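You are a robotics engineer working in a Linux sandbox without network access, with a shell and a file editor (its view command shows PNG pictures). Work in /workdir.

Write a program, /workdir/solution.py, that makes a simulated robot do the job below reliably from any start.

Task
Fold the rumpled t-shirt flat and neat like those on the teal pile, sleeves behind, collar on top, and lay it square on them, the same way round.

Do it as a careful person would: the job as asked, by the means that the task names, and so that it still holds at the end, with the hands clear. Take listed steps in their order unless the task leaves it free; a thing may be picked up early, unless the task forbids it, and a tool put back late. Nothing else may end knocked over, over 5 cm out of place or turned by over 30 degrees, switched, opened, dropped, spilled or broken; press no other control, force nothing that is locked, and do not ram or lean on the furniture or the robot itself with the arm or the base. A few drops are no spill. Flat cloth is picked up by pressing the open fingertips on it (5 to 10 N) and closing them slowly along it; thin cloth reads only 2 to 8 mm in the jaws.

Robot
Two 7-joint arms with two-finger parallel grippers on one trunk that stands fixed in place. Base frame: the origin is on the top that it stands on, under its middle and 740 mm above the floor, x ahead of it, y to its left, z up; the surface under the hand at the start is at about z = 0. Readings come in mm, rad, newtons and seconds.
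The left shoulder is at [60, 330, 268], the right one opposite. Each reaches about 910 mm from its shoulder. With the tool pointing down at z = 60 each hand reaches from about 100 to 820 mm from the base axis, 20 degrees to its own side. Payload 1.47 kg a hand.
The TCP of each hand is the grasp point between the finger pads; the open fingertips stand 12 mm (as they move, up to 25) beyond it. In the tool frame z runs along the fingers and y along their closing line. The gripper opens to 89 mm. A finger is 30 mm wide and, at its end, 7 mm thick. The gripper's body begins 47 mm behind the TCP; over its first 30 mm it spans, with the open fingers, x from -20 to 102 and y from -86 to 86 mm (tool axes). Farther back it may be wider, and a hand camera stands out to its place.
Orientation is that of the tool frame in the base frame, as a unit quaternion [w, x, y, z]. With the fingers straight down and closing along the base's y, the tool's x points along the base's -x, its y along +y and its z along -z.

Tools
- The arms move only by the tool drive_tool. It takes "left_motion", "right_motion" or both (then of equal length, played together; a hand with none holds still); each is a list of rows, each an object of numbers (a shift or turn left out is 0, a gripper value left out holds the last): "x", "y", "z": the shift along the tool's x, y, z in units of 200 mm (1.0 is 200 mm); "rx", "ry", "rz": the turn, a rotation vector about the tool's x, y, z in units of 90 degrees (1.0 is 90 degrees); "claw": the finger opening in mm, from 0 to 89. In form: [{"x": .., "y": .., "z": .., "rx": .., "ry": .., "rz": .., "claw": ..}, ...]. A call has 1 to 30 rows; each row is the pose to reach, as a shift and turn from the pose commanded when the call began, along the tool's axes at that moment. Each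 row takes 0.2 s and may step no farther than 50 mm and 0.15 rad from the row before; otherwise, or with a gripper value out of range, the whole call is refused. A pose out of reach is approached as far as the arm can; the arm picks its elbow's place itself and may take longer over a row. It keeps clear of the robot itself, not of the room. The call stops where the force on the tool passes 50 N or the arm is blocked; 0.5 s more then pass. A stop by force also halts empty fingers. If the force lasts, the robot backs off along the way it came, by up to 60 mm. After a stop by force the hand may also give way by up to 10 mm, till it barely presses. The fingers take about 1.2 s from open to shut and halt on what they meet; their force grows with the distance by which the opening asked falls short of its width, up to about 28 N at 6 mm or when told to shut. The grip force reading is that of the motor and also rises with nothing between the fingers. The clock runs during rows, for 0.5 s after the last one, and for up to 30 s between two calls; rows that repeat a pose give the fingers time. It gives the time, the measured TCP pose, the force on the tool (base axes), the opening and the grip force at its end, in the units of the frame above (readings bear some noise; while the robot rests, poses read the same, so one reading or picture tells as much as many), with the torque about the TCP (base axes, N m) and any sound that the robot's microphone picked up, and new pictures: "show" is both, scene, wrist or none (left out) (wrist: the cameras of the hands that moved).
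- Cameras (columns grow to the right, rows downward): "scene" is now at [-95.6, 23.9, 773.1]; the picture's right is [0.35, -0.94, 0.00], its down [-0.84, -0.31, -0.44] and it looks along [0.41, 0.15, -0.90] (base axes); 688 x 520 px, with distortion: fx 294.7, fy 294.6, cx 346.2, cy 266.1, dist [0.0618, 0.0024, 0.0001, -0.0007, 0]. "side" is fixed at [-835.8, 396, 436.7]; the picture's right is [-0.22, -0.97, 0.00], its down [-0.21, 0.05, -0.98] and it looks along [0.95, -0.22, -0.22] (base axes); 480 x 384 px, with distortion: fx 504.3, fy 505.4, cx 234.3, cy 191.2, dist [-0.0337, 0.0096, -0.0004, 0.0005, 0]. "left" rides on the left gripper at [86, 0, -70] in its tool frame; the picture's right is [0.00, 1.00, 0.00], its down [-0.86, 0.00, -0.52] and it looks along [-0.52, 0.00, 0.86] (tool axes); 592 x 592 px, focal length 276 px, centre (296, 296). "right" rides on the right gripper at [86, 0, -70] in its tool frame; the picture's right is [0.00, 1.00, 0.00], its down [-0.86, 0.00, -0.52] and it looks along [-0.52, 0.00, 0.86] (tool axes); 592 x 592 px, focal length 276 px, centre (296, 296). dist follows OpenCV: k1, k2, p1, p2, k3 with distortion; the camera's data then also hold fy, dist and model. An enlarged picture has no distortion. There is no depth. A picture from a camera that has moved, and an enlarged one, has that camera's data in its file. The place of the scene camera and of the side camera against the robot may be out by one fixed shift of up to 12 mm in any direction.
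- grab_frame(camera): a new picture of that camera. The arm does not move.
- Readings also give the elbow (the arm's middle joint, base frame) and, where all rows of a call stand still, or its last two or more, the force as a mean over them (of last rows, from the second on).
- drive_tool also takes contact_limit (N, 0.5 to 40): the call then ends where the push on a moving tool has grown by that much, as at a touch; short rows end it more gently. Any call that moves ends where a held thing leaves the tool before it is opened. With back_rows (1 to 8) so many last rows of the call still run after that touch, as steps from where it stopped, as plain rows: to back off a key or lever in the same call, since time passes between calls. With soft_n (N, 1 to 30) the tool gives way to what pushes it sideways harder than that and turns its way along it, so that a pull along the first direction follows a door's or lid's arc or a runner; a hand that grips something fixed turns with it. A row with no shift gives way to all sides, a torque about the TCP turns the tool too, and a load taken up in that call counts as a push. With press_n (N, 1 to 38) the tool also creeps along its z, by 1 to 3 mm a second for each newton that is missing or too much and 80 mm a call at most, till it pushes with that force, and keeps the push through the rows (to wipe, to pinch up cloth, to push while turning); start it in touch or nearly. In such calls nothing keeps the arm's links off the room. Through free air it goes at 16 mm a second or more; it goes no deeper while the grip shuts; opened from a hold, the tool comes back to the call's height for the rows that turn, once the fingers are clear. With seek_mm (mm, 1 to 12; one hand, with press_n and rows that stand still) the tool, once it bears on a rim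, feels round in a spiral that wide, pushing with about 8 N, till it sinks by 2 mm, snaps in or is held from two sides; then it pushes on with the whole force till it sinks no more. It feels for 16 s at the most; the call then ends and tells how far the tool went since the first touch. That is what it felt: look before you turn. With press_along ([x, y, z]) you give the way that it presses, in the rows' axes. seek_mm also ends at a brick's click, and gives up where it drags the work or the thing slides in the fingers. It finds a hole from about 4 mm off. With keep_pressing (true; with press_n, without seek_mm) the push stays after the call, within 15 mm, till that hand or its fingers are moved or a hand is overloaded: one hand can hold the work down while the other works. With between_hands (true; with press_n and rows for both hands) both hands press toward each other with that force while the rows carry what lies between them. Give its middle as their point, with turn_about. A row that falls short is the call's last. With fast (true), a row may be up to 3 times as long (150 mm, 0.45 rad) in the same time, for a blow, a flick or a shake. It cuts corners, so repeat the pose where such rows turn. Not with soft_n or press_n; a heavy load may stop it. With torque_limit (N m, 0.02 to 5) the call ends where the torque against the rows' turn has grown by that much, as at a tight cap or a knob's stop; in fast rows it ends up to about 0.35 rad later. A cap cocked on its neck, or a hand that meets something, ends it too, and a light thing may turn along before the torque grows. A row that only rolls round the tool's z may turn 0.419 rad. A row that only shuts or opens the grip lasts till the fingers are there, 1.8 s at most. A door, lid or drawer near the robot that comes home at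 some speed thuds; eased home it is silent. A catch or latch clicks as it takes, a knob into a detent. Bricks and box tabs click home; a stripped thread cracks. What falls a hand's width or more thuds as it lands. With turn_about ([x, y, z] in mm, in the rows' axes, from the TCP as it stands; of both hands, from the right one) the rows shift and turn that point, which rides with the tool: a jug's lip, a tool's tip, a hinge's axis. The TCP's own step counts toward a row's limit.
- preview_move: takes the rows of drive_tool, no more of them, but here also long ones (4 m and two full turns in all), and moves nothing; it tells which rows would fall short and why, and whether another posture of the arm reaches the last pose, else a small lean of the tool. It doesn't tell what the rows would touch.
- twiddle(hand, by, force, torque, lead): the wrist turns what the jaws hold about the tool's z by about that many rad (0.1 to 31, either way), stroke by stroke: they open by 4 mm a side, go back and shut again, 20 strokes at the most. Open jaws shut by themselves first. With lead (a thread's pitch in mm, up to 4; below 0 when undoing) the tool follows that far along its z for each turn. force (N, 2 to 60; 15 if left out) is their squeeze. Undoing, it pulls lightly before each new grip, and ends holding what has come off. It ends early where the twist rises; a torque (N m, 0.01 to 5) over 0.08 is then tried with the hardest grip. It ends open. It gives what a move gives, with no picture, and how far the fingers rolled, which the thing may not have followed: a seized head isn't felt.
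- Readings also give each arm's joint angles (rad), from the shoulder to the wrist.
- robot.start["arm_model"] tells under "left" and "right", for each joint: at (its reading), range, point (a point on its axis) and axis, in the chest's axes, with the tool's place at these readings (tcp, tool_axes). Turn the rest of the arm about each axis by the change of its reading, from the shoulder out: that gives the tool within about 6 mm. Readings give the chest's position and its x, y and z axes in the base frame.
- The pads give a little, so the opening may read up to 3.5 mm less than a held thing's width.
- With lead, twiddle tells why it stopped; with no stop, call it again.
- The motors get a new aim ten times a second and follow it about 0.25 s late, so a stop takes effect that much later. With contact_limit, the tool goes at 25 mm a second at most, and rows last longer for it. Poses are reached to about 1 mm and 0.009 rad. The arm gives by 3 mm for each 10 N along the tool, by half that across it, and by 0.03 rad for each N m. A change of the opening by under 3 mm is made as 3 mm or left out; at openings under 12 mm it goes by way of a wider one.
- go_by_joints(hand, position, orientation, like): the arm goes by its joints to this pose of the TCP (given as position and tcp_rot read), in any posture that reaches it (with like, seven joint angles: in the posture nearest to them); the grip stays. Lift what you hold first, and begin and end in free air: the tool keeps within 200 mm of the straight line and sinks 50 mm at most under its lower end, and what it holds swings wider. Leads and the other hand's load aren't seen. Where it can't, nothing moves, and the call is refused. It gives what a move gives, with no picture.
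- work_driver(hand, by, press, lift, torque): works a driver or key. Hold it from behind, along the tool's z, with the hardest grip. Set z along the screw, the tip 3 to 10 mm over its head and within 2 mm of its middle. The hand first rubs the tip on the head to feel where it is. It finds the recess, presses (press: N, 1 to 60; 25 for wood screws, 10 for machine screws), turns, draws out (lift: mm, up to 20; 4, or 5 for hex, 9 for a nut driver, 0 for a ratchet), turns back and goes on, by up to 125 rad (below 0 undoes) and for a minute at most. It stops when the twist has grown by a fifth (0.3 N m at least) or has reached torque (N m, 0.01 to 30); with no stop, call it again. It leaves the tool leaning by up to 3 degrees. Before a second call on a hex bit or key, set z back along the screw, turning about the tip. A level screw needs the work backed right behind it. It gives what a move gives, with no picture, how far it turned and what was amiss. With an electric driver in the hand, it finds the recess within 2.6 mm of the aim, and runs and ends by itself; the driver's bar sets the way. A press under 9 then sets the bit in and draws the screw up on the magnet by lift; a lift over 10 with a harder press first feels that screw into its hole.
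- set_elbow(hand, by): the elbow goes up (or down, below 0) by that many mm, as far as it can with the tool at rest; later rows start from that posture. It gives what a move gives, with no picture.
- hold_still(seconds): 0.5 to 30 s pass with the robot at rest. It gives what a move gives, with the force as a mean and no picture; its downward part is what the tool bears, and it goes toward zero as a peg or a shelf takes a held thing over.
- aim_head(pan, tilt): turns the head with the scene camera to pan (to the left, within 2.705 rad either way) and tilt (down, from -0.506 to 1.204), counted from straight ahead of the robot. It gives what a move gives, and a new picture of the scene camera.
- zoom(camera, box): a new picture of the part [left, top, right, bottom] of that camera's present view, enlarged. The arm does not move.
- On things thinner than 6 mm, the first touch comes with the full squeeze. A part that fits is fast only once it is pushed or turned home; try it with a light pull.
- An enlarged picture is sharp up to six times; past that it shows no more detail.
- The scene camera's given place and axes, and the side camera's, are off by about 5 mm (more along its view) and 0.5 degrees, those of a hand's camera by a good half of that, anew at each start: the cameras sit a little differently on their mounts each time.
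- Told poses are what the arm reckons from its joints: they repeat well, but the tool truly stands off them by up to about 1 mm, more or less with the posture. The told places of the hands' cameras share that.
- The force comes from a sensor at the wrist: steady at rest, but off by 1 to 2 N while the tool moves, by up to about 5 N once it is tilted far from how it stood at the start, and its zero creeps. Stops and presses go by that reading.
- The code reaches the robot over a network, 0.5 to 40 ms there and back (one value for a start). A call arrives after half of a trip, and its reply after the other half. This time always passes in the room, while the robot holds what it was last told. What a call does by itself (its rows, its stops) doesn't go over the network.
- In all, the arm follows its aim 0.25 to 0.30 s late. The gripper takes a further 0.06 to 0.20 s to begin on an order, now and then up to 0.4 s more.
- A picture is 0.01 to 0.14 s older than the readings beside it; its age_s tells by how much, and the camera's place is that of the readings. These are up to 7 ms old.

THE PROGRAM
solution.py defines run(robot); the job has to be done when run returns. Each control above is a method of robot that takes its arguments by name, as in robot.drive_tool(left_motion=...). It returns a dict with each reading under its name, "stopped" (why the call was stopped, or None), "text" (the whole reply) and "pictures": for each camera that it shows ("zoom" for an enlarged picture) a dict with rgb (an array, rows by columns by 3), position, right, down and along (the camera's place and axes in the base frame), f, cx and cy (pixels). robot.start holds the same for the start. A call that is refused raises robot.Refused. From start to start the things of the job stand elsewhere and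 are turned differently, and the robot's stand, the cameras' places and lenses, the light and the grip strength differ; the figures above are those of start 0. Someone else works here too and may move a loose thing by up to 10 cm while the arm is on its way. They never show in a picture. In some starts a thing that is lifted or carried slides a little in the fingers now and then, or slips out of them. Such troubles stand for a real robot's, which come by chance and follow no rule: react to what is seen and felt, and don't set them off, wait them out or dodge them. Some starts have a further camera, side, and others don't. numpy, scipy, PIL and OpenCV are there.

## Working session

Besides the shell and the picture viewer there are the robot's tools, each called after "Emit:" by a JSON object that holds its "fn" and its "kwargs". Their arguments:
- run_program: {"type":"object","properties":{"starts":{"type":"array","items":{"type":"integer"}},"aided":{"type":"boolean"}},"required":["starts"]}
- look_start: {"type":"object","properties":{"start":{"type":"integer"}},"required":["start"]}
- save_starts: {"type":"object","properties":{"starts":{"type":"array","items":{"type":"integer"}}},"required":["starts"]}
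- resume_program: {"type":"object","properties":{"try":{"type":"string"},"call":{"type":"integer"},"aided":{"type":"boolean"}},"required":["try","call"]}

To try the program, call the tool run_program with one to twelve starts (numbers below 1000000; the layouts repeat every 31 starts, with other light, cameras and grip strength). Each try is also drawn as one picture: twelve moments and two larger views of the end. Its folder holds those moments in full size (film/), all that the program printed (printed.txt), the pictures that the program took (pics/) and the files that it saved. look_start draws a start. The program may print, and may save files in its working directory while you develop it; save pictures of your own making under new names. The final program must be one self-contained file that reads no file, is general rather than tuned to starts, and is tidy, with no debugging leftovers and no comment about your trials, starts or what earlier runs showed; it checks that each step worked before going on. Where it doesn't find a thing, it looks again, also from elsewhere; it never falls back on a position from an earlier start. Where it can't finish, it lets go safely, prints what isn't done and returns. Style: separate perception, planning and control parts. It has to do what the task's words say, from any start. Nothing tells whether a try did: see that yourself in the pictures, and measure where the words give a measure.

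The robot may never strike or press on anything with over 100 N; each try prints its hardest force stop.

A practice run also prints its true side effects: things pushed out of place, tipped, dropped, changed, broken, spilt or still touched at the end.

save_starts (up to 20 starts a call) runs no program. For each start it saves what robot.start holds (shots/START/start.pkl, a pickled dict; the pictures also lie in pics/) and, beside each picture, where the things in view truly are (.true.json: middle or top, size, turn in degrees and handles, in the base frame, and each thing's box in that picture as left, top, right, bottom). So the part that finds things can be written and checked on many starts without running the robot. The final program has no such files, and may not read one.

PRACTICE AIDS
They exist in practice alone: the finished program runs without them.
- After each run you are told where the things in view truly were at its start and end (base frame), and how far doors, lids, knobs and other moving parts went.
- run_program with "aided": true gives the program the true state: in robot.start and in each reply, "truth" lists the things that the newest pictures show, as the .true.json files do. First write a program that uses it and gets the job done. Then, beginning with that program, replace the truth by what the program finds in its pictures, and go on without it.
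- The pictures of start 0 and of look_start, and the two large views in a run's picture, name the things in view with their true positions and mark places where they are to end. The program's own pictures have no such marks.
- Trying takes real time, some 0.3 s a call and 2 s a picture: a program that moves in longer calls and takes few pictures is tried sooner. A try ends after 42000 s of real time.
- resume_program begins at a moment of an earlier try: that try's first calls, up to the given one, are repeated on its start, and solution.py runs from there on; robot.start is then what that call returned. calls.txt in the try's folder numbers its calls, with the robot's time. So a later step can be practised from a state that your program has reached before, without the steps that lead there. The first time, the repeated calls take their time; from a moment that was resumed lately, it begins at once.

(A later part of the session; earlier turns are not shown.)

```bash
cd /workdir; cat src/a_head.py src/b_sight.py
```

```text
"""Fold a rumpled t-shirt and lay it on the pile of folded ones.

The shirt is opened out by hanging it from its corners till its shoulders can be
pinched.  Held by them it is laid down folded in half, front up.  Both hands then
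pinch it along one side's fold line and lay it on the pile in a zigzag, which tucks
both sides and sleeves underneath.  A look after every step decides the next one.

Lengths are in mm and angles in degrees (joint angles in rad), in the base frame.
"""
import itertools
from dataclasses import dataclass, replace

import cv2
import numpy as np
from scipy import ndimage
from scipy.spatial import cKDTree
from scipy.spatial.transform import Rotation

HANDS = ("left", "right")
OTHER = {"left": "right", "right": "left"}
SIDE = {"left": 1, "right": -1}


# ======================================================================= geometry

def vec(*values):
    return np.array(values, float)


def norm(v):
    return np.linalg.norm(v, axis=-1)


def unit(v):
    v = np.asarray(v, float)
    return v / np.maximum(norm(v), 1e-9)[..., None]


def toward(heading):
    return vec(np.cos(np.radians(heading)), np.sin(np.radians(heading)))


def heading_of(v):
    v = np.asarray(v)
    return np.degrees(np.arctan2(v[..., 1], v[..., 0]))


def wrap(angle):
    return (angle + 180) % 360 - 180


def raised(points, z):
    """The same places on the table, at height z."""
    points = np.asarray(points, float)[..., :2]
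    return np.concatenate([points, np.full(points.shape[:-1] + (1,), float(z))], -1)


def rectangle(ahead, aside, step=25):
    """Points that cover the ranges ahead x aside."""
    ticks = [np.linspace(a, b, int(abs(b - a) / step) + 2) for a, b in (ahead, aside)]
    return np.array(list(itertools.product(*ticks)))


@dataclass
class Frame:
    """A place and a heading on the table; local points are (ahead, to the left)."""
    origin: np.ndarray
    heading: float

    def axes(self):
        return np.array([toward(self.heading), toward(self.heading + 90)])

    def world(self, local):
        return self.origin + np.asarray(local, float) @ self.axes()

    def local(self, points):
        return (np.asarray(points)[..., :2] - self.origin) @ self.axes().T


# ===================================================================== the garment

# A folded shirt's own frame has its origin in the middle, and the collar ahead.
PACK_LENGTH, PACK_WIDTH = 222, 186
PILE_TOP = 42
PILE_OUTLINE = [(95, 0), (98, 28), (105, 48), (95, 59), (84, 87), (-97, 82), (-108, 68), (-110, 0)]
PILE_PRINT = vec(-35, 0)

# The open shirt's frame has its origin in the middle of the collar's edge.
NECK_OUTLINE = [(0, 0), (3, 30), (11, 52), (0, 64), (-27, 140)]
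NECK_TO_PRINT = 133
BODY_WIDTH, BODY_LENGTH, SLEEVE_SPAN = 325, 412, 526
SHOULDER_SPAN = 250


# ====================================================================== perception

CELL = 2                # size of a cell in the maps of the table
MAP_CORNER = vec(-100, -900)
GRID = MAP_CORNER + CELL * np.moveaxis(np.indices((400, 900)), 0, -1)
NUDGES = np.array(list(itertools.product((0, -1, 1), (0, -1, 1), (0, -0.6, 0.6))))


def pixels(picture, points):
    """Where points of the base frame show in a picture."""
    rays = points - picture["position"]
    depth = np.maximum(rays @ picture["along"], 1)
    return np.stack([picture["f"] * (rays @ picture[axis]) / depth + picture[centre] - 0.5
                     for axis, centre in (("right", "cx"), ("down", "cy"))], -1)


def sample(layer, points):
    """The values of a map at places on the table."""
    cells = np.round((np.asarray(points) - MAP_CORNER) / CELL).astype(int)
    return layer[tuple(np.clip(cells[..., i], 0, layer.shape[i] - 1) for i in (0, 1))]


def hull_mask(points):
    """The cells within the convex hull of the points."""
    cells = np.round((points - MAP_CORNER) / CELL).astype(np.int32)[:, ::-1].copy()
    return cv2.fillConvexPoly(np.zeros(GRID.shape[:2], np.uint8), cv2.convexHull(cells), 1) > 0


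def depth_inside(mask):
    """How far each cell lies inside the mask."""
    return CELL * cv2.distanceTransform(mask.astype(np.uint8), cv2.DIST_L2, 5)


def blobs(mask, least_area):
    """The connected parts of a mask, largest first."""
    count, labels, stats, _ = cv2.connectedComponentsWithStats(mask.astype(np.uint8))
    areas = stats[:, cv2.CC_STAT_AREA]
    return [labels == i for i in sorted(range(1, count), key=lambda i: -areas[i]) if areas[i] >= least_area]


def sort_colours(rgb):
    """Masks of the cloth, the wooden top and the print on the cloth."""
    smooth = cv2.GaussianBlur(np.ascontiguousarray(rgb), (0, 0), 0.7).astype(np.float32)
    chroma = smooth / (smooth.sum(2, keepdims=True) + 12)
    r, g, b = chroma.transpose(2, 0, 1)
    teal = (np.minimum(g, 1.15 * b) - r > 0.11) & (g > 0.72 * b)
    teal = ndimage.binary_dilation(ndimage.binary_opening(teal), iterations=2, mask=g > r + 0.02)
    wood = (r - b > 0.13) & (r - g > 0.03)
    if wood.any():
        wood &= g - b < np.median((g - b)[wood]) + 0.055
    ink = np.zeros_like(teal)
    for hole in blobs(ndimage.binary_fill_holes(teal) & ~teal, 1):
        if wood[hole].mean() < 0.5:
            ink |= hole
    return teal | ink, wood & ~ink, ink & (r > g - 0.02)


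def pile_points(pile, margin):
    half = vec(PACK_LENGTH, PACK_WIDTH) / 2 + margin
    return pile.world(rectangle((-half[0], half[0]), (-half[1], half[1]), 10))


class View:
    """What pictures show on a level plane, as maps; a known pile is blanked out."""

    def __init__(self, pictures, height, pile=None):
        self.cloth, self.wood, self.ink = (np.zeros(GRID.shape[:2], bool) for _ in range(3))
        for picture in pictures:
            places = pixels(picture, raised(GRID, height)).astype(np.float32)
            cloth, wood, ink = (cv2.remap(mask.astype(np.float32), places, None, cv2.INTER_LINEAR) > 0.5
                                for mask in sort_colours(picture["rgb"]))
            if pile is not None:
                eye, foot = np.array(picture["position"]), pile_points(pile, 10)
                top = eye[:2] + (foot - eye[:2]) * (eye[2] - height) / (eye[2] - PILE_TOP)
                cloth &= ~hull_mask(np.r_[foot, top])
            self.cloth |= cloth
            self.wood |= wood
            self.ink |= ink & cloth
        self.cloth &= ~self.wood

    def prints(self):
        """The middles of the prints in view."""
        return [GRID[blob].mean(0) for blob in blobs(self.ink, 900 / CELL ** 2)]

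    def bare(self, points):
        """Whether the wood shows at places that ought to be covered."""
        return len(points) > 0 and sample(self.wood, points).mean() > 0.04


class Outline:
    """The edge of cloth regions, as far as it stands against the wood."""

    def __init__(self, regions, wood):
        points, normals, bearings = [], [], []
        for region in regions:
            contour = max(cv2.findContours(region.astype(np.uint8), cv2.RETR_EXTERNAL,
                                           cv2.CHAIN_APPROX_NONE)[0], key=len)
            edge = ndimage.gaussian_filter1d(MAP_CORNER + CELL * contour[:, 0, ::-1], 1, 0, mode="wrap")
            near, far = (unit(np.roll(edge, k, 0) - np.roll(edge, -k, 0)) @ [[0, 1], [-1, 0]] for k in (3, 22))
            outward = 1 if sample(region, edge + 5 * near).mean() < 0.5 else -1
            points.append(edge + outward * near * CELL / 2)
            normals.append(outward * near)
            bearings.append(heading_of(outward * far))
        self.points, self.normals, self.bearings = map(np.concatenate, (points, normals, bearings))
        self.seen = sample(depth_inside(~wood), self.points) < 14

    def seeds(self):
        """Frames all along the edge, heading outward."""
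        return np.c_[self.points, self.bearings][::2]

    def fit(self, half_shape, seeds):
        """The frame in which a symmetric shape lies best on the edge, and its misfit."""
        corners = np.array(half_shape, float)
        sides = [(np.linspace(a, b, int(norm(b - a) / 7) + 2)[1:], unit(b - a) @ [[0, -1], [1, 0]])
                 for a, b in zip(corners, corners[1:])]
        shape = np.concatenate([np.c_[run, np.tile(normal, (len(run), 1))] for run, normal in sides])
        shape = np.r_[shape, shape * (1, -1, 1, -1)]
        spots, normals = shape[:, 0] + 1j * shape[:, 1], shape[:, 2] + 1j * shape[:, 3]
        tree = cKDTree(np.c_[self.points, 10 * self.normals])

        def misfit(poses):
            turn = np.exp(1j * np.radians(poses[..., 2:]))
            at, facing = poses[..., :1] + 1j * poses[..., 1:2] + turn * spots, 10 * turn * normals
            apart = tree.query(np.stack([at.real, at.imag, facing.real, facing.imag], -1),
                               distance_upper_bound=20)[0]
            return np.minimum(apart, 20).mean(-1)

        poses = seeds[np.argsort(misfit(seeds))[:10]]
        for step in (6, 6, 4, 4, 2, 2, 1, 1, 0.5):
            tries = poses[:, None] + step * NUDGES
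            poses = tries[np.arange(len(poses)), misfit(tries).argmin(1)]
        best = poses[misfit(poses).argmin()]
        return Frame(best[:2], wrap(best[2])), misfit(best)

    def nearest(self, place):
        return self.points[norm(self.points - place).argmin()]


def find_table(view):
    """The cells of the wooden top."""
    wood = ndimage.binary_opening(view.wood, iterations=4)
    parts = blobs(wood | ndimage.binary_dilation(view.cloth, iterations=4), 1)
    return hull_mask(GRID[parts[0] & wood]) if parts and (parts[0] & wood).any() else None


def find_pile(pictures, height=PILE_TOP - 5):
    """The frame of the pile's top shirt, told by its print and its outline, or None."""
    view = View(pictures, height)
    regions, found = blobs(view.cloth, 8000 / CELL ** 2), []
    for middle in view.prints() if regions else []:
        seeds = np.array([(*(middle - PILE_PRINT[0] * toward(h)), h) for h in range(0, 360, 6)])
        frame, misfit = Outline(regions, view.wood).fit(PILE_OUTLINE, seeds)
        if misfit < 11 and norm(frame.local(middle) - PILE_PRINT) < 20:
            found.append((misfit, frame))
    return min(found, key=lambda f: f[0])[1] if found else None


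class Shirt:
    """The loose shirt as it lies on the table."""

    def __init__(self, view, region):
        self.view, self.region, self.cells = view, region, GRID[region]
        self.outline = Outline([region], view.wood)
        self.middle = (self.cells.min(0) + self.cells.max(0)) / 2
        self.core = GRID[depth_inside(region) > 20]

    @classmethod
    def find(cls, pictures, table, pile):
        view = View(pictures, 4, pile)
        regions = [r for r in blobs(view.cloth, 4000 / CELL ** 2) if table[r].mean() > 0.3]
        return cls(view, regions[0]) if regions else None

    def inward(self, point, depth):
        """A place so far inside the edge point, and the heading in which that sticks out."""
        out = unit(point - self.cells[norm(self.cells - point) < 45].mean(0))
        return point - depth * out, heading_of(out)

    def tips(self):
        """The parts that stick out, the most pointed first."""
        edge = self.outline.points[self.outline.seen]
        bulk = cKDTree(self.cells[::4]).query_ball_point(edge, 45, return_length=True)
        scores, tips = bulk * 4 * CELL ** 2 / 20 - norm(edge - self.cells.mean(0)), []
        for point in edge[np.argsort(scores)]:
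            if all(norm(point - other) > 70 for other in tips):
                tips.append(point)
        return tips[:6]

    def ends(self):
        """The two places on the edge that lie farthest apart."""
        edge = self.outline.points[::2]
        apart = norm(edge[:, None] - edge)
        return edge[list(np.unravel_index(apart.argmax(), apart.shape))]

    def neck(self):
        """The frame at the collar, and its misfit."""
        return self.outline.fit(NECK_OUTLINE, self.outline.seeds())

    def shoulders(self, neck):
        """Where to pinch the shoulders: to the left of the collar, and to the right."""
        ahead = np.interp(SHOULDER_SPAN / 2, *np.array(NECK_OUTLINE).T[::-1])
        edges = [self.outline.nearest(neck.world((ahead, side * SHOULDER_SPAN / 2))) for side in (1, -1)]
        return np.array(edges) - 14 * toward(neck.heading)

    def front_up(self, neck, within=50):
        return any(norm(neck.local(middle) + (NECK_TO_PRINT, 0)) < within for middle in self.view.prints())

    def hem(self):
        """Where to pinch the two corners of the hem, and the misfit of its shape."""
        fits = [(*self.outline.fit([(0, 0), (0, half), (-70, half)], self.outline.seeds()), half)
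                for half in BODY_WIDTH / 2 * vec(0.86, 0.93, 1)]
        frame, misfit, half = min(fits, key=lambda f: f[1])
        edge, places = frame.local(self.outline.points), []
        for side in (1, -1):
            off = norm(edge - (0, side * half))
            near = edge[off < max(45, off.min() + 1)]
            places.append(frame.world(near[(near @ (1, side)).argmax()] - (15, side * 21)))
        return np.array(places), misfit

    def halved(self, neck):
        """The frame of the pack if the shirt lies front up and neatly halved, else None."""
        edge = neck.local(self.outline.points)
        fold = edge[(np.abs(edge[:, 1]) < 130) & (edge[:, 0] < -100)]
        if not self.front_up(neck, 20) or len(fold) < 50:
            return None
        slope, back = np.polyfit(fold[:, 1], fold[:, 0], 1)
        length = NECK_OUTLINE[2][0] - back
        rough = np.percentile(np.abs(fold[:, 0] - back - slope * fold[:, 1]), 95)
        if abs(length - PACK_LENGTH) > 16 or abs(slope) > 0.09 or rough > 9:
            return None
        return Frame(neck.world((back + length / 2, 0)), neck.heading)


def stack_faults(pictures, pile):
    """What is wrong with the shirt that lies on the pile, in words."""
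    view = View(pictures, PILE_TOP + 10)
    regions = [r for r in blobs(view.cloth, 8000 / CELL ** 2) if sample(r, pile.origin)]
    if not regions:
        return ["it is not to be seen"]
    faults = []
    if (np.abs(pile.local(GRID[regions[0]])).max(0) > vec(PACK_LENGTH, PACK_WIDTH) / 2 + 18).any():
        faults.append("it sticks out over the pile")
    if not any(norm(pile.local(middle) - PILE_PRINT) < 20 for middle in view.prints()):
        faults.append("its front is not on top in the middle")
    return faults
```

```bash
cd /workdir; cat src/c_arms.py
```

```text
# ================================================================ planning: the arms

FINGERTIP = 25          # from the TCP to the tips of the shut fingers
ROOM_X = (-180, 625)    # the arms keep between these, clear of the walls
SAFE_GAP = 20           # least clearance of a planned move
MOST_SAG = 60           # of an elbow, before it is raised again
TRIES_PER_ROUTE = 5
ROLLS = np.arange(-60, 61, 15)
PITCHES = vec(-42, -24, -12, 0, 12, 24, 42)
LEANS = np.array(list(itertools.product(ROLLS, PITCHES)), float)

# The mast of the head and its foot, as balls.
MAST = np.array([(-150 * f, 0, 780 * f) for f in np.linspace(0, 0.9, 14)]
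                + [(x, 0, 70) for x in (30, 55, 80)])
MAST_RADIUS = 27

# The balls that stand for an arm, from its column to its fingertips.
HAND_BALLS = np.array([(0, 0, -247, 40), (0, 0, -200, 40), (0, 0, -155, 40), (0, 0, -110, 42),
                       (0, 25, -75, 28), (0, -25, -75, 28), (86, 0, -85, 24), (55, 0, -110, 18),
                       (-45, 0, -120, 22), (0, 30, -28, 20), (0, -30, -28, 20), (0, 0, 5, 16)], float)
RADII = np.r_[[60] * 4, [50] * 2, [52] * 4, [48] * 2, [45] * 5, [40] * 2, HAND_BALLS[:, 3]]
TRUNK, LIMB, HAND = slice(0, 8), slice(6, None), slice(17, None)


def tool_axes(heading, roll, pitch, flip):
    """Tool orientations whose fingers close across the heading.

    Roll swings the fingertips to the left of the heading, pitch swings them against
    it; the camera lies along the heading, or opposite if flipped.
    """
    angles = np.stack(np.broadcast_arrays(heading, roll, pitch), -1)
    down = np.diag([-1.0, 1, -1] if flip else [1.0, -1, -1])
    return Rotation.from_euler("ZXY", angles, degrees=True).as_matrix() @ down


class Arm:
    """Kinematics and shape of one arm; every method takes a batch of postures."""

    def __init__(self, start, hand):
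        model, chest = start["arm_model"][hand], np.array(start["chest position"], float)
        self.zero, self.limits = np.array(model["at"]), np.array(model["range"])
        self.points, self.axes = np.array(model["point"]) + chest, unit(model["axis"])
        self.tcp = np.array(model["tcp"]) + chest
        self.tool = Rotation.from_matrix(np.array(model["tool_axes"]).T).as_matrix()
        self.skews = [np.cross(np.eye(3), axis) for axis in self.axes]
        self.shoulder = self.points[0]
        self.to_elbow = np.sign(self.axes[4] @ (self.points[3] - self.points[4]))
        self.roll_sense = -np.sign(self.axes[6] @ self.tool[:, 2])

    def forward(self, q):
        """TCP, tool axes, and the point and axis of each joint."""
        turn, shift = np.broadcast_to(np.eye(3), (len(q), 3, 3)), np.zeros((len(q), 3))
        points, axes = [], []
        for i, skew in enumerate(self.skews):
            points.append(turn @ self.points[i] + shift)
            axes.append(turn @ self.axes[i])
            angle = (q[:, i] - self.zero[i])[:, None, None]
            turn = turn @ (np.eye(3) + np.sin(angle) * skew + (1 - np.cos(angle)) * (skew @ skew))
            shift = points[-1] - turn @ self.points[i]
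        return turn @ self.tcp + shift, turn @ self.tool, np.stack(points, 1), np.stack(axes, 1)

    def solve(self, tcp, tool, q, steps, elbow_up):
        """Joint angles that reach the poses from q, and by how far they miss.

        Without elbow_up the joints take the least motion, as the robot's own do.
        """
        spare = np.broadcast_to(0.03 * elbow_up * np.eye(7)[2][:, None], (len(q), 7, 1))
        for _ in range(steps):
            at, axes, points, joints = self.forward(q)
            twist = 0.5 * np.cross(axes, tool, axis=1).sum(2)
            error = np.concatenate([(tcp - at) / 300, twist, -0.03 * q[:, 2:3]], 1)
            jacobian = np.concatenate([np.cross(joints, at[:, None] - points) / 300, joints, spare], 2)
            step = np.linalg.solve(jacobian @ jacobian.transpose(0, 2, 1) + 1e-4 * np.eye(7),
                                   jacobian @ error[..., None])[..., 0]
            step *= np.minimum(1, 0.4 / (np.abs(step).max(1, keepdims=True) + 1e-9))
            q = np.clip(q + step, self.limits[:, 0] + 0.05, self.limits[:, 1] - 0.05)
        at, axes = self.forward(q)[:2]
        return q, norm(tcp - at) + 200 * np.linalg.norm(tool - axes, axis=(1, 2))

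    def reach(self, tcp, tool, wrist=None):
        """Elbow-up postures; wrist is the camera's heading counted from the arm's own."""
        bearing = heading_of(tcp - 200 * tool[:, :, 2] - self.shoulder)
        if wrist is None:
            wrist = wrap(heading_of(tool[:, :, 0]) - bearing)
        q = np.tile(vec(0, -0.2, 0, 1.9, 0, 1.4, 0), (len(tcp), 1))
        q[:, 0] = np.radians(bearing) * np.sign(self.axes[0, 2])
        q[:, 6] = np.radians(wrist) * self.roll_sense
        return self.solve(tcp, tool, q, 14, True)

    def elbow_sag(self, q):
        """How far the elbow stands aside from its highest place."""
        points = self.forward(q[None])[2][0] - self.shoulder
        return abs(points[3] @ unit(np.cross(points[4], (0, 0, 1))))

    def straightened(self, a, b, splits=3):
        """Postures from a to b between which the tool keeps near the straight line."""
        tcp, tool = self.forward(np.array([a, (a + b) / 2, b]))[:2]
        between = (tcp[0] + tcp[2]) / 2
        if norm(tcp[1] - between) < 45 or not splits:
            return [a, b]
        q, miss = self.solve(between[None], tool[1:2], (a + b)[None] / 2, 10, True)
        if miss[0] > 3:
            return [a, b]
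        return self.straightened(a, q[0], splits - 1) + self.straightened(q[0], b, splits - 1)[1:]

    def balls(self, q):
        tcp, tool, points, axes = self.forward(q)
        shoulder, wrist, elbow = points[:, 0], points[:, 4], (points[:, 2] + points[:, 3]) / 2
        centres = ([shoulder * (1, 1, f) for f in (0.15, 0.4, 0.65, 0.9)]
                   + [shoulder + axes[:, 1] * d for d in (-35, 35)]
                   + [shoulder + (points[:, 2] - shoulder) * f for f in (0.25, 0.5, 0.75, 1)]
                   + [elbow + axes[:, 3] * d for d in (-55, 55)]
                   + [wrist + axes[:, 4] * self.to_elbow * d for d in (300, 240, 180, 120, 60)]
                   + [wrist + axes[:, 5] * d for d in (-30, 30)]
                   + [tcp + tool @ ball[:3] for ball in HAND_BALLS])
        return np.stack(centres, 1)


def own_gap(balls):
    """Clearance of an arm from the mast, its own trunk, the walls and the table."""
    mast = norm(balls[:, LIMB, None] - MAST) - RADII[LIMB, None] - MAST_RADIUS
    trunk = norm(balls[:, HAND, None] - balls[:, None, TRUNK]) - RADII[HAND, None] - RADII[TRUNK]
    walls = np.minimum(balls[..., 0] - ROOM_X[0], ROOM_X[1] - balls[..., 0]) - RADII
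    table = (balls[..., 2] - RADII)[:, 6:-3] + 10
    return np.min([mast.min((1, 2)), trunk.min((1, 2)), walls.min(1), table.min(1)], 0)


def mutual_gaps(left, right):
    """Clearance between each posture of one arm and each of the other."""
    a, b = (balls.reshape(-1, 3).astype(np.float32) for balls in (left, right))
    squares = (a * a).sum(1)[:, None] + (b * b).sum(1) - 2 * a @ b.T
    apart = np.sqrt(np.maximum(squares, 0)) - np.tile(RADII, len(right)).astype(np.float32)
    apart = apart.reshape(len(left), len(RADII), -1) - RADII[:, None].astype(np.float32)
    return apart.min(1).reshape(len(left), len(right), -1).min(2)


@dataclass
class Stop:
    """A place for the fingertips: of one hand, or of both with the left one gap ahead.

    The fingers close across the heading.  Roll and pitch are (least, best, most).
    """
    centre: np.ndarray
    heading: float
    gap: float = 0
    roll: tuple = (-60, 0, 60)
    pitch: tuple = (-45, 0, 45)

    def tip(self, hand):
        return self.centre + np.r_[toward(self.heading), 0] * SIDE[hand] * self.gap / 2


@dataclass
class Plan:
    """For each stop of a route the hands' (TCP, tool axes) on the way there.

    With them go the joint angles at both ends, and the side of each hand's camera.
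    """
    legs: list
    first: dict
    last: dict
    flips: dict


def fill_in(route, hands):
    """The route with stops added between distant ones, and where its own stops lie."""
    filled, marks = [route[0]], [0]
    for before, stop in zip(route, route[1:]):
        longest = max(norm(stop.tip(h) - before.tip(h)) for h in hands)
        parts = int(max(longest / 130, abs(stop.heading - before.heading) / 30)) + 1
        for f in np.arange(1, parts + 1) / parts:
            filled.append(Stop(*(np.add(a, np.subtract(b, a) * f)
                                 for a, b in zip(vars(before).values(), vars(stop).values()))))
        marks.append(len(filled) - 1)
    return filled, marks


def rows_between(start, goal, stride=47):
    """Poses in steps small enough for one row each, alike in number for both hands."""
    turns = {h: Rotation.from_matrix(start[h][1].T @ goal[h][1]).as_rotvec() for h in goal}
    count = max(int(max(norm(goal[h][0] - start[h][0]) / stride, norm(turns[h]) / 0.14)) + 1 for h in goal)
    return [{h: (start[h][0] + (goal[h][0] - start[h][0]) * f,
                 start[h][1] @ Rotation.from_rotvec(turns[h] * f).as_matrix()) for h in goal}
            for f in np.arange(1, count + 1) / count]


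def crowding(gap):
    """The cost of coming this near to something."""
    return np.where(gap < SAFE_GAP, 1e4, (np.maximum(60 - gap, 0) / 10) ** 2)


def cheapest_leans(costs):
    """The cheapest sequence of leans that changes gradually: (cost, choices or None)."""
    grid = (len(ROLLS), len(PITCHES)) * costs[0].ndim
    totals = [costs[0].reshape(grid)]
    for cost in costs[1:]:
        best = totals[-1]
        for axis in range(len(grid)):
            shape = [5 if a == axis else 1 for a in range(len(grid))]
            best = ndimage.grey_erosion(best, structure=-vec(4, 1, 0, 1, 4).reshape(shape),
                                        mode="constant", cval=1e5)
        totals.append(cost.reshape(grid) + best)
    if totals[-1].min() >= 1e4:
        return np.inf, None
    cells, chosen, change = np.moveaxis(np.indices(grid), 0, -1), [], 0
    for total in totals[::-1]:
        index = np.argmin(total + change)
        steps = np.abs(cells - np.unravel_index(index, grid))
        change = np.where(steps.max(-1) > 2, 1e5, (steps ** 2).sum(-1))
        chosen.append(np.unravel_index(index, costs[0].shape))
    return totals[-1].min(), chosen[::-1]


class Postures:
    """Chooses how the tools lean along a route, so that the arms reach and stay clear."""

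    def __init__(self, start):
        self.arms = {h: Arm(start, h) for h in HANDS}
        self.rest, self.aside = (
            {h: self.arms[h].reach(vec(x, y * SIDE[h], 410)[None], tool_axes(0, 0, 0, 0)[None])[0][0]
             for h in HANDS} for x, y in ((380, 400), (310, 580)))

    def options(self, hand, route, flip):
        """For each stop and each lean: its cost, pose, joint angles and balls."""
        arm = self.arms[hand]
        tips, headings = np.array([s.tip(hand) for s in route]), np.array([s.heading for s in route])
        ranges = np.array([(s.roll, s.pitch) for s in route], float)[:, None]
        allowed = ((LEANS > ranges[..., 0] - 5) & (LEANS < ranges[..., 2] + 5)).all(2)
        stop, lean = np.nonzero(allowed)
        tool = tool_axes(headings[stop], *LEANS[lean].T, flip)
        tcp = tips[stop] - FINGERTIP * tool[:, :, 2]
        wrist = headings + 180 * flip - heading_of(tips - arm.shoulder)
        q, miss = arm.reach(tcp, tool, (wrist + wrap(wrist[0]) - wrist[0])[stop])
        balls = arm.balls(q)
        off_axis = norm((balls[:, HAND][:, :2].mean(1) - arm.shoulder)[:, :2]) - 70
        awkward = np.maximum(np.c_[0.45 - q[:, 5], 0.5 - q[:, 3], q[:, 3] - 2.85], 0) @ (15, 20, 20)
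        leaning = ((LEANS[lean] - ranges[stop, 0, :, 1]) / (30, 15)) ** 2
        cost = crowding(np.minimum(own_gap(balls), off_axis)) + awkward + leaning.sum(1)
        good = (miss < 1) & (cost < 1e4)
        return [tuple(a[good & (stop == k)] for a in (lean, cost, tcp, tool, q, balls))
                for k in range(len(route))]

    @staticmethod
    def lean_costs(options, idle):
        """For each stop the cost of every choice of leans for the moving hands, or None."""
        tables = []
        for at_stop in zip(*options.values()):
            leans, costs, _, _, _, balls = zip(*at_stop)
            table = np.full((len(LEANS),) * len(leans), 1e5)
            if len(leans) == 2:
                table[np.ix_(*leans)] = costs[0][:, None] + costs[1] + crowding(mutual_gaps(*balls))
            else:
                table[leans[0]] = costs[0] + crowding(mutual_gaps(balls[0], idle)[:, 0])
            if table.min() >= 1e4:
                return None
            tables.append(table)
        return tables

    def least_gap(self, traces):
        """The least clearance while the arms pass through these postures together."""
        left, right = (self.arms[h].balls(np.array(traces[h])) for h in HANDS)
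        apart = norm(left[:, :, None] - right[:, None]) - RADII[:, None] - RADII
        return min(apart.min(), own_gap(left).min(), own_gap(right).min())

    def foresee(self, poses, joints):
        """Follow the poses as the robot would, raising an elbow wherever it has sagged.

        Gives for each pose the postures on the way (None if it is missed) and the raised elbows.
        """
        now = {h: [a[0] for a in self.arms[h].forward(joints[h][None])[:2]] for h in poses[0]}
        for goal in poses:
            traces = {h: [joints[h]] for h in HANDS}
            for row in rows_between(now, goal):
                for h in HANDS:
                    q = traces[h][-1][None]
                    if h in row:
                        q, miss = self.arms[h].solve(row[h][0][None], row[h][1][None], q, 3, False)
                        if miss[0] > 3:
                            yield None, []
                            return
                    traces[h].append(q[0])
            sagged = [h for h in goal if self.arms[h].elbow_sag(traces[h][-1]) > MOST_SAG]
            for h in HANDS:
                q = traces[h][-1][None]
                if h in sagged:
                    q = self.arms[h].solve(goal[h][0][None], goal[h][1][None], q, 10, True)[0]
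                traces[h] = traces[h][1:] + [q[0]]
            now, joints = goal, {h: traces[h][-1] for h in HANDS}
            yield traces, sagged

    def track(self, poses, joints):
        """How many of the poses are reached clear of everything, and the joint angles there."""
        for k, (traces, _) in enumerate(self.foresee(poses, joints)):
            if traces is None or self.least_gap(traces) < SAFE_GAP - 5:
                return k, joints
            joints = {h: traces[h][-1] for h in HANDS}
        return len(poses), joints

    def plan(self, route, hands, joints, flips=None):
        """A checked plan for a route, or None.

        With flips the hands go on from the given joint angles with their grip as it is.
        Without, they may start in any posture, and joints only tells of an idle arm.
        """
        route, marks = fill_in(route, hands)
        idle = self.arms[OTHER[hands[0]]].balls(joints[OTHER[hands[0]]][None])
        options = {(h, flip): self.options(h, route, flip)
                   for h in hands for flip in ([flips[h]] if flips else (0, 1))}
        options = {key: value for key, value in options.items() if all(len(o[0]) for o in value)}
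        found = []
        for keys in itertools.product(*([key for key in options if key[0] == h] for h in hands)):
            costs = self.lean_costs({key[0]: options[key] for key in keys}, idle)
            if costs:
                found.append((*cheapest_leans(costs), keys, costs))
        for _ in range(TRIES_PER_ROUTE):
            found = sorted((f for f in found if f[1]), key=lambda f: f[0])
            if not found:
                break
            _, cells, keys, costs = found[0]
            picks = [{key[0]: [a[options[key][k][0] == lean][0] for a in options[key][k][2:5]]
                      for key, lean in zip(keys, cell)} for k, cell in enumerate(cells)]
            poses = [{h: tuple(pick[h][:2]) for h in hands} for pick in picks]
            first = joints if flips else {**joints, **{h: picks[0][h][2] for h in hands}}
            reached, last = self.track(poses, first)
            if reached == len(poses):
                return Plan([poses[a + 1:b + 1] for a, b in zip([-1] + marks, marks)], first, last, dict(keys))
            for k in range(max(reached - 1, 0), reached + 1):
                for axis, lean in enumerate(cells[k]):
                    np.moveaxis(costs[k], axis, 0)[lean] += 15
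            found[0] = (*cheapest_leans(costs), keys, costs)
        return None

    def swing(self, hand, start, goal, other, need):
        """The postures by which an empty hand swings clear to the goal, or None."""
        arm = self.arms[hand]
        for way in (arm.straightened(start, goal), np.linspace(start, goal, 4)):
            trace = np.concatenate([np.linspace(a, b, 8) for a, b in zip(way, way[1:])])
            heights = arm.forward(trace)[0][:, 2]
            if (heights.min() >= min(130, heights[0] - 5, heights[-1] - 5)
                    and self.least_gap({hand: trace, OTHER[hand]: [other]}) >= need):
                return [(hand, q) for q in way[1:] if np.abs(goal - start).max() > 0.02]
        return None

    def swings(self, start, goal):
        """Swings (hand, joint angles) that take both empty hands to the goal, or None."""
        postures = [(start[h], self.rest[h], self.aside[h], goal[h]) for h in HANDS]
        need = min(SAFE_GAP - 5, self.least_gap({h: [start[h]] for h in HANDS}) - 5)
        queue, seen = [((0, 0), [])], {(0, 0)}
        for state, done in queue:
            for target, i in itertools.product((3, 1, 2), (0, 1)):
                after = state[:i] + (target,) + state[i + 1:]
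                if after not in seen:
                    way = self.swing(HANDS[i], postures[i][state[i]], postures[i][target],
                                     postures[1 - i][state[1 - i]], need)
                    if way is not None:
                        if after == (3, 3):
                            return done + way
                        seen.add(after)
                        queue.append((after, done + way))
        return None
```

```bash
cd /workdir; cat src/d_errands.py src/e_control.py
```

```text
# ============================================================= planning: the errands

LEVEL = (-24, 0, 24)
UPRIGHT = dict(roll=(0, 0, 0), pitch=LEVEL)
LOOK_HEIGHT = 385
SITES_TRIED = 16

# Zigzags as (offset from the pack's middle, height of the fingertips).  Cloth that is
# lowered as fast as it is moved sideways lies down where it touches, and turns where
# the hands turn.
HALVING = [(110, 385), (100, 370), (-125, 190), (72, 12)]
STACKING = [(100, 385), (75, 360), (-108, 185), (0, 105), (100, 8)]
SIDE_PINCHES = (62, -80)    # along the pack
SIDE_LINE = 95              # across it


@dataclass
class Errand:
    """Pinch the cloth, carry it and lay it down.

    A landing is a list of stops: it starts with the cloth hanging, and its last two
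    take the opened hands away.  If widest is set, the cloth is first drawn taut.
    """
    name: str
    hands: tuple
    pinch: Stop
    opening: float
    landings: callable
    widest: float = 0
    landing: list = None
    plan: Plan = None


def stop_at(frame, across, height, gap=0, **lean):
    return Stop(raised(frame.world((0, across)), height), frame.heading, gap, **lean)


def uncrossed(heading):
    """A heading from the right hand to the left, counted so that a turn never crosses the arms."""
    return 90 + wrap(heading - 90)


def pair_pinches(places):
    """The ways to pinch two places at once: (stop, index of the left hand's place)."""
    ways = [(uncrossed(heading_of(places[i] - places[1 - i])), i) for i in (0, 1)]
    return [(Stop(raised(places.mean(0), 0), heading, norm(places[0] - places[1]), **UPRIGHT), i)
            for heading, i in sorted(ways, key=lambda way: abs(way[0] - 90)) if abs(heading - 90) < 140]


def zigzag(frame, sense, base, gap, path, least_roll):
    """A landing along a path that counts to the frame's left (sense 1) or right (-1)."""
    *turns, (end, low) = path
    trailing = tuple(sorted(-sense * roll for roll in (least_roll, 33, 45)))
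    return [stop_at(frame, sense * across, base + height, gap, pitch=LEVEL) for across, height in turns] + [
        stop_at(frame, sense * end, base + low, gap, roll=trailing, pitch=LEVEL),
        stop_at(frame, sense * (end + 30), base + low + 50, gap, roll=trailing, pitch=LEVEL),
        stop_at(frame, sense * end, base + 180, max(gap, 260))]


class Planner:
    """Finds places on the table for each errand, and routes there that the arms can go."""

    def __init__(self, postures, table, pile):
        self.postures, self.pile = postures, pile
        free = table & ~hull_mask(pile_points(pile, 15))
        feet = [(arm.shoulder, 70) for arm in postures.arms.values()] + [(ball, 50) for ball in MAST[-3:]]
        for centre, radius in feet:
            free &= norm(GRID - centre[:2]) > radius
        self.room = depth_inside(free)
        self.sides = [(hand, side) for hand in HANDS for side in (1, -1)
                      if postures.plan(self.stacking(hand, side), HANDS, postures.rest)]

    def sites(self, footprint, headings, forward=330):
        """Frames in which the footprint lies on the free table, the handiest first."""
        centres, found, tried = rectangle((200, 520), (-520, 520), 20), [], []
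        for heading in headings:
            spots = centres[:, None] + Frame(vec(0, 0), heading).world(footprint)
            room = sample(self.room, spots).min(1)
            cost = (np.abs(centres - (forward, 0)) @ (0.7, 1) + 2 * abs(abs(heading) - 90)
                    - 4 * np.minimum(room, 30))
            found += [(c, Frame(centre, heading)) for c, centre in zip(cost[room > 0], centres[room > 0])]
        for _, site in sorted(found, key=lambda f: f[0]):
            if all(site.heading != t.heading or norm(site.origin - t.origin) > 45 for t in tried):
                tried.append(site)
                yield site

    def settle(self, errand):
        """The errand with the first landing that can be planned, or None."""
        pinch, rest = errand.pinch, self.postures.rest
        above = replace(pinch, centre=pinch.centre + (0, 0, 170), gap=pinch.gap and max(pinch.gap, 240))
        pick = [above] + [replace(pinch, centre=pinch.centre + (0, 0, z)) for z in (70, 15)]
        if not self.postures.plan(pick, errand.hands, rest):
            return None
        for landing in itertools.islice(errand.landings(max(pinch.gap, 0.92 * errand.widest)), SITES_TRIED):
            hover = replace(landing[0], gap=pinch.gap)
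            lift = replace(hover, centre=raised(pinch.centre, min(hover.centre[2], 330)), heading=pinch.heading)
            plan = self.postures.plan(pick + [lift, hover] + landing, errand.hands, rest)
            if plan and all(self.postures.swings(end, rest) is not None for end in (plan.first, plan.last)):
                return replace(errand, landing=landing, plan=plan)
        return None

    def resettle(self, errand, here, joints, landings):
        """The errand planned anew from a stop where the cloth is held, or None."""
        for landing in itertools.islice(landings, 2 * SITES_TRIED):
            plan = self.postures.plan([here] + landing, errand.hands, joints, errand.plan.flips)
            if plan:
                return replace(errand, landing=landing, plan=plan)
        return None

    # ------------------------------------------------------------------- landings

    def trails(self, heading):
        """Landings that lay cloth which hangs from one hand out in a line."""
        for site in self.sites(rectangle((-230, 240), (-80, 80)), (90, -90)):
            turned = heading + (site.heading - heading + 90) % 180 - 90
            yield [Stop(raised(site.world((along, 0)), height), turned)
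                   for along, height in ((-295, 545), (225, 25), (225, 80), (225, 180))]

    def spreads(self, gap, hang):
        """Landings that lay the cloth's hanging edge down first and draw the rest toward the robot."""
        def landings(depth):
            low = max(hang - 1.1 * depth, 40)
            path = [(-depth / 2, hang), (depth / 2, low), (depth / 2, 25), (depth / 2, 80), (depth / 2, 180)]
            footprint = rectangle((-235, 235), (-depth / 2 - 5, depth / 2 + 30))
            for site in self.sites(footprint, (90, 75, 105), 360):
                yield [stop_at(site, across, height, gap) for across, height in path]
        return itertools.chain(itertools.islice(landings(290), 4), itertools.islice(landings(245), 6),
                               landings(205))

    def halvings(self, gap, sense):
        """Landings that halve the shirt where it can be taken on to the pile."""
        body, sleeves = rectangle((-170, 170), (-120, 120)), rectangle((-255, 255), (-70, 70))
        for site in itertools.islice(self.sites(np.r_[body, sleeves], (90, 75, 105, 60, 120)), 40):
            landing = zigzag(site, sense, 0, gap, HALVING, 0)
            if (self.postures.plan(landing, HANDS, self.postures.rest)
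                    and self.stack(Frame(site.origin, site.heading + 90 * sense))):
                yield landing

    def stacking(self, collar_hand, side):
        """The landing on the pile for a pack held at its left (side 1) or right (-1)."""
        ahead = SIDE[collar_hand]
        frame = Frame(self.pile.world((np.mean(SIDE_PINCHES), 0)), uncrossed(self.pile.heading + 90 - 90 * ahead))
        return zigzag(frame, side * ahead, PILE_TOP, np.ptp(SIDE_PINCHES), STACKING, 15)

    # -------------------------------------------------------------------- errands

    def draw_out(self, place, heading, height=0):
        """Hang the shirt from one point and lay it out in a line."""
        for hand in sorted(HANDS, key=lambda h: SIDE[h] * (self.pile.origin[1] - 0.3 * place[1])):
            for turn in (0, 45, -45, 90):
                pinch = Stop(raised(place, height), heading + turn, **UPRIGHT)
                errand = self.settle(Errand("draw out", (hand,), pinch, 50, lambda _, h=pinch.heading: self.trails(h)))
                if errand:
                    return errand
        return None

    def spread(self, name, places, hang, widest):
        """Hold the shirt taut by two points and lay its lower part out flat."""
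        return first_of(self.settle(Errand(name, HANDS, pinch, 45, lambda gap: self.spreads(gap, hang), widest))
                        for pinch, _ in pair_pinches(places))

    def halve(self, shoulders, front_up):
        """Hold the shirt by its shoulders and lay it down front up, the lower half underneath."""
        def landings(left_place):
            return lambda gap: self.halvings(gap, -1 if (left_place == 0) == front_up else 1)
        return first_of(self.settle(Errand("halve", HANDS, pinch, 40, landings(left_place)))
                        for pinch, left_place in pair_pinches(shoulders))

    def stack(self, pack):
        """Hold the halved shirt along one side and lay it on the pile with both sides under."""
        for hand, side in self.sides:
            pinch = Stop(raised(pack.world((np.mean(SIDE_PINCHES), side * SIDE_LINE)), 0),
                         uncrossed(pack.heading + 90 - 90 * SIDE[hand]), np.ptp(SIDE_PINCHES), **UPRIGHT)
            errand = self.settle(Errand("stack", HANDS, pinch, 45, lambda _: [self.stacking(hand, side)]))
            if errand:
                return errand
        return None


def first_of(candidates):
    return next((c for c in candidates if c is not None), None)


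def plan_look(postures, place):
    """A hand and the joint angles of both arms for looking down on a place, or None."""
    for outward, hand, heading in itertools.product(
            (0, 70, 140, 210), sorted(HANDS, key=lambda h: -SIDE[h] * place[1]), (0, 45, -45, 90)):
        spot = place + outward * unit(place - postures.arms[hand].shoulder[:2])
        spot[0] = min(spot[0], 470)
        plan = postures.plan([Stop(raised(spot, LOOK_HEIGHT), heading, 0, (0, 0, 0), LEVEL)], (hand,), postures.rest)
        if plan:
            return hand, plan.first
    return None


# ========================================================================= control

HOLDING = 0.8       # least opening with cloth in the jaws
STRETCH = 0.9       # newtons for each mm by which taut cloth is stretched


class Mishap(Exception):
    """A step did not go as planned; the next look decides how to go on."""


class Unfinished(Exception):
    """The job can't be completed."""


class Body:
    """Moves the robot and keeps its latest readings."""

    def __init__(self, robot, postures):
        self.robot, self.postures, self.now = robot, postures, dict(robot.start)

    def call(self, tool, **arguments):
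        try:
            reply = getattr(self.robot, tool)(**arguments)
        except self.robot.Refused as refusal:
            raise Mishap(f"{tool} was refused: {refusal}") from refusal
        self.now.update(reply)
        return reply

    def joints(self):
        return {h: np.array(self.now[h + "_joint angles"]) for h in HANDS}

    def pose(self, hand):
        turn = Rotation.from_quat(np.roll(self.now[hand + "_tcp_rot"], -1))
        return np.array(self.now[hand + "_position"]), turn.as_matrix()

    def tip(self, hand):
        tcp, tool = self.pose(hand)
        return tcp + FINGERTIP * tool[:, 2]

    def holds(self, hand):
        return HOLDING < self.now[hand + "_opening"] < 20

    def picture(self, hand):
        return self.call("grab_frame", camera=hand)["pictures"][hand]

    def row(self, hand, pose, claw):
        tcp, tool = self.pose(hand)
        shift = tool.T @ (pose[0] - tcp) / 200
        turn = Rotation.from_matrix(tool.T @ pose[1]).as_rotvec() / (np.pi / 2)
        row = dict(zip(("x", "y", "z", "rx", "ry", "rz"), np.r_[shift, turn].tolist()))
        return row if claw is None else {**row, "claw": claw}

    def drive(self, goals, stride=47, claw=None, **options):
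        """Move through the poses; returns why the robot stopped early, if it did."""
        starts = [{h: self.pose(h) for h in goals[0]}] + goals
        rows = [row for a, b in zip(starts, goals) for row in rows_between(a, b, stride)]
        for i in range(0, len(rows), 30):
            motions = {h + "_motion": [self.row(h, row[h], claw) for row in rows[i:i + 30]] for h in goals[0]}
            stopped = self.call("drive_tool", **motions, **options)["stopped"]
            if stopped:
                return stopped
        return None

    def follow(self, goals, stride=47, claw=None):
        """Move through the poses with the elbows kept up, and make sure of arriving."""
        raises = [sagged for _, sagged in self.postures.foresee(goals, self.joints())]
        count = next((k + 1 for k, sagged in enumerate(raises) if sagged), len(goals))
        stopped = self.drive(goals[:count], stride, claw)
        if stopped or any(norm(self.pose(h)[0] - tcp) > 15 for h, (tcp, _) in goals[count - 1].items()):
            raise Mishap(stopped or "an arm fell short")
        for hand in goals[0]:
            if self.postures.arms[hand].elbow_sag(self.joints()[hand]) > 0.8 * MOST_SAG:
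                self.call("set_elbow", hand=hand, by=150)
        if goals[count:]:
            self.follow(goals[count:], stride, claw)

    def shifted(self, shifts):
        return [{h: (self.pose(h)[0] + shift, self.pose(h)[1]) for h, shift in shifts.items()}]

    def grip(self, hands, openings, **options):
        self.call("drive_tool", **{h + "_motion": [{"claw": float(w)} for w in openings] for h in hands}, **options)

    def assume(self, joints):
        """Take both empty hands to these postures."""
        swings = self.postures.swings(self.joints(), joints)
        if swings is None:
            raise Mishap("the arms have no clear way")
        for hand, q in swings:
            tcp, tool = (a[0] for a in self.postures.arms[hand].forward(q[None])[:2])
            stopped = self.call("go_by_joints", hand=hand, position=tcp.tolist(), like=q.tolist(),
                                orientation=np.roll(Rotation.from_matrix(tool).as_quat(), 1).tolist())["stopped"]
            if stopped:
                raise Mishap(stopped)

    def pinch(self, hands, opening):
        """Press the fingertips on the cloth and close them slowly along it."""
        self.grip(hands, [opening] * 7 + list(opening * vec(0.75, 0.5, 0.25, 0)), press_n=7)
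        self.check_hold(hands)

    def check_hold(self, hands):
        if not all(self.holds(h) for h in hands):
            raise Mishap("a hand has no cloth")

    def tauten(self, widest):
        """Move the hands apart till the cloth pulls, then ease it; returns their gap."""
        line = self.tip("left") - self.tip("right")
        if widest > norm(line):
            self.drive(self.shifted({h: SIDE[h] * unit(line) * (widest - norm(line)) / 2 for h in HANDS}),
                       4.5, contact_limit=3)
        pull = np.mean([-SIDE[h] * unit(line) @ self.now[h + "_contact_force"] for h in HANDS])
        if pull > 1.5:
            self.follow(self.shifted({h: -SIDE[h] * unit(line) * (pull / STRETCH + 4) / 2 for h in HANDS}))
        return norm(self.tip("left") - self.tip("right"))

    def let_go(self):
        """Open the hands that are shut, low over the table if they can get there, and raise them."""
        hands = [h for h in HANDS if self.now[h + "_opening"] < 20]
        for height in (100, 200):
            down = self.shifted({h: vec(0, 0, min(height - self.tip(h)[2], 0)) for h in hands})
            if any(self.holds(h) for h in hands) and self.postures.track(down, self.joints())[0]:
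                self.drive(down)
                break
        if hands:
            self.grip(hands, [50])
        up = {h: vec(0, 0, 170 - self.tip(h)[2]) for h in HANDS if self.tip(h)[2] < 160}
        if up:
            self.drive(self.shifted(up))


# ========================================================================= the job

ROUNDS = 24
NECK_MISFIT, HEM_MISFIT = 5.5, 6.5


class Job:
    """Looks, chooses the errand that brings the shirt nearest to done, and runs it."""

    def __init__(self, robot):
        self.postures = Postures(robot.start)
        self.body = Body(robot, self.postures)
        self.table = self.planner = self.place = None
        self.last, self.tries = None, 0

    def look(self, place):
        """A picture from above a place."""
        found = plan_look(self.postures, np.array(place[:2], float))
        if found is None:
            raise Mishap("there is no pose to look from")
        hand, joints = found
        self.body.assume(joints)
        if self.body.now[hand + "_opening"] < 80:
            self.body.grip([hand], [89])
        return self.body.picture(hand)

    def sweep(self):
        """Pictures of the table from more and more places."""
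        for place in ((340, 330), (340, -330)):
            yield self.look(place)
        for place in ((300, 0), (260, 560), (260, -560), (450, 200), (450, -200)):
            if self.table is None or sample(self.table, place):
                yield self.look(place)

    def survey(self):
        """Find the table and the pile."""
        pictures = []
        for picture in self.sweep():
            pictures.append(picture)
            if len(pictures) > 1:
                self.table = find_table(View(pictures, 0))
                pile = first_of(find_pile([p]) for p in pictures[::-1])
                if pile and self.table is not None and self.measure_pile(pile.origin):
                    return
        raise Unfinished("the pile was not found")

    def measure_pile(self, place):
        """Take the pile's place from straight above; returns whether it was found."""
        pile = find_pile([self.look(place)])
        if pile and norm(pile.origin - place) > 40:
            pile = find_pile([self.look(pile.origin)])
        if pile:
            self.planner = Planner(self.postures, self.table, pile)
        return pile is not None

    def find_shirt(self):
        """The loose shirt seen from above, or None if it is not on the table."""
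        def spot(pictures):
            if View(pictures, PILE_TOP - 5).bare(pile_points(self.planner.pile, -25)):
                self.survey()
            return Shirt.find(pictures, self.table, self.planner.pile)

        first = [] if self.place is None else [self.look(self.place)]
        for picture in itertools.chain(first, self.sweep()):
            shirt, pictures = spot([picture]), [picture]
            if shirt and norm(shirt.middle - picture["position"][:2]) > 150:
                pictures = [self.look(shirt.middle)]
                shirt = spot(pictures)
            if shirt and shirt.outline.seen.mean() < 0.9:
                shirt = spot(pictures + [self.look(shirt.outline.points[~shirt.outline.seen].mean(0))])
            if shirt:
                return shirt
        return None

    def options(self, shirt):
        """The errands that would help, best first; None for those that can't be planned."""
        if shirt is None:
            pile = self.planner.pile
            yield self.planner.draw_out(pile.world((55, 50)), pile.heading, PILE_TOP + 15)
            return
        neck, misfit = shirt.neck()
        if misfit < NECK_MISFIT:
            pack = shirt.halved(neck)
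            if pack and self.measure_pile(self.planner.pile.origin):
                yield self.planner.stack(pack)
            yield self.planner.halve(shirt.shoulders(neck), shirt.front_up(neck))
        corners, misfit = shirt.hem()
        if misfit < HEM_MISFIT and self.last != "turn over":
            yield self.planner.spread("turn over", corners, BODY_LENGTH + 5, BODY_WIDTH - 30)
        ends = np.array([shirt.inward(end, 18)[0] for end in shirt.ends()])
        if self.last == "draw out" and norm(ends[0] - ends[1]) > 270:
            yield self.planner.spread("spread", ends, 325, SLEEVE_SPAN)
        tips = shirt.tips()
        for k in range(len(tips)):
            yield self.planner.draw_out(*shirt.inward(tips[(k + self.tries % 2) % len(tips)], 18))

    def carry_out(self, errand, shirt):
        body, hands = self.body, errand.hands
        above, near, down, lift, hover = errand.plan.legs[:5]
        body.assume(errand.plan.first)
        if shirt and View([body.picture(h) for h in hands], 4).bare(shirt.core):
            raise Mishap("the shirt has been moved")
        body.follow(above + near + down, 40, errand.opening)
        body.pinch(hands, errand.opening)
        body.follow(lift + hover)
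        body.check_hold(hands)
        if errand.widest:
            gap = body.tauten(errand.widest)
            body.check_hold(hands)
            errand = self.planner.resettle(errand, replace(errand.landing[0], gap=gap), body.joints(),
                                           errand.landings(gap))
            if errand is None:
                raise Mishap("there is no way to lay the shirt down")
        self.place = np.mean([stop.centre[:2] for stop in errand.landing[:3]], 0)
        *lay, withdraw, rise = errand.plan.legs[-len(errand.landing):]
        for leg in lay:
            body.follow(leg, 28 if errand.name in ("halve", "stack") else 40)
            body.check_hold(hands)
        body.grip(hands, [28 if errand.name == "stack" else 40])
        body.follow(withdraw + rise, 30)

    def advance(self):
        """Do one errand; returns whether the job is done after it."""
        if self.planner is None:
            self.survey()
        shirt = self.find_shirt()
        errand = first_of(self.options(shirt))
        if errand is None:
            raise Unfinished("no way was found to take hold of the shirt")
        self.tries += self.last in ("spread", "turn over") and errand.name == "draw out"
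        self.last = None
        self.carry_out(errand, shirt)
        self.last = errand.name
        if errand.name != "stack":
            return False
        faults = stack_faults([self.look(self.planner.pile.origin)], self.planner.pile)
        if faults:
            print("The shirt has to be folded again:", " and ".join(faults))
        return not faults

    def finish(self):
        for _ in range(ROUNDS):
            try:
                if self.advance():
                    return
            except Mishap as mishap:
                print("Trying again:", mishap)
                self.body.let_go()
        raise Unfinished("the shirt would not come out neat")


def run(robot):
    job = Job(robot)
    try:
        job.finish()
        print("The shirt lies folded on the pile.")
    except (Unfinished, Mishap) as reason:
        print("The shirt is not folded on the pile:", reason)
```

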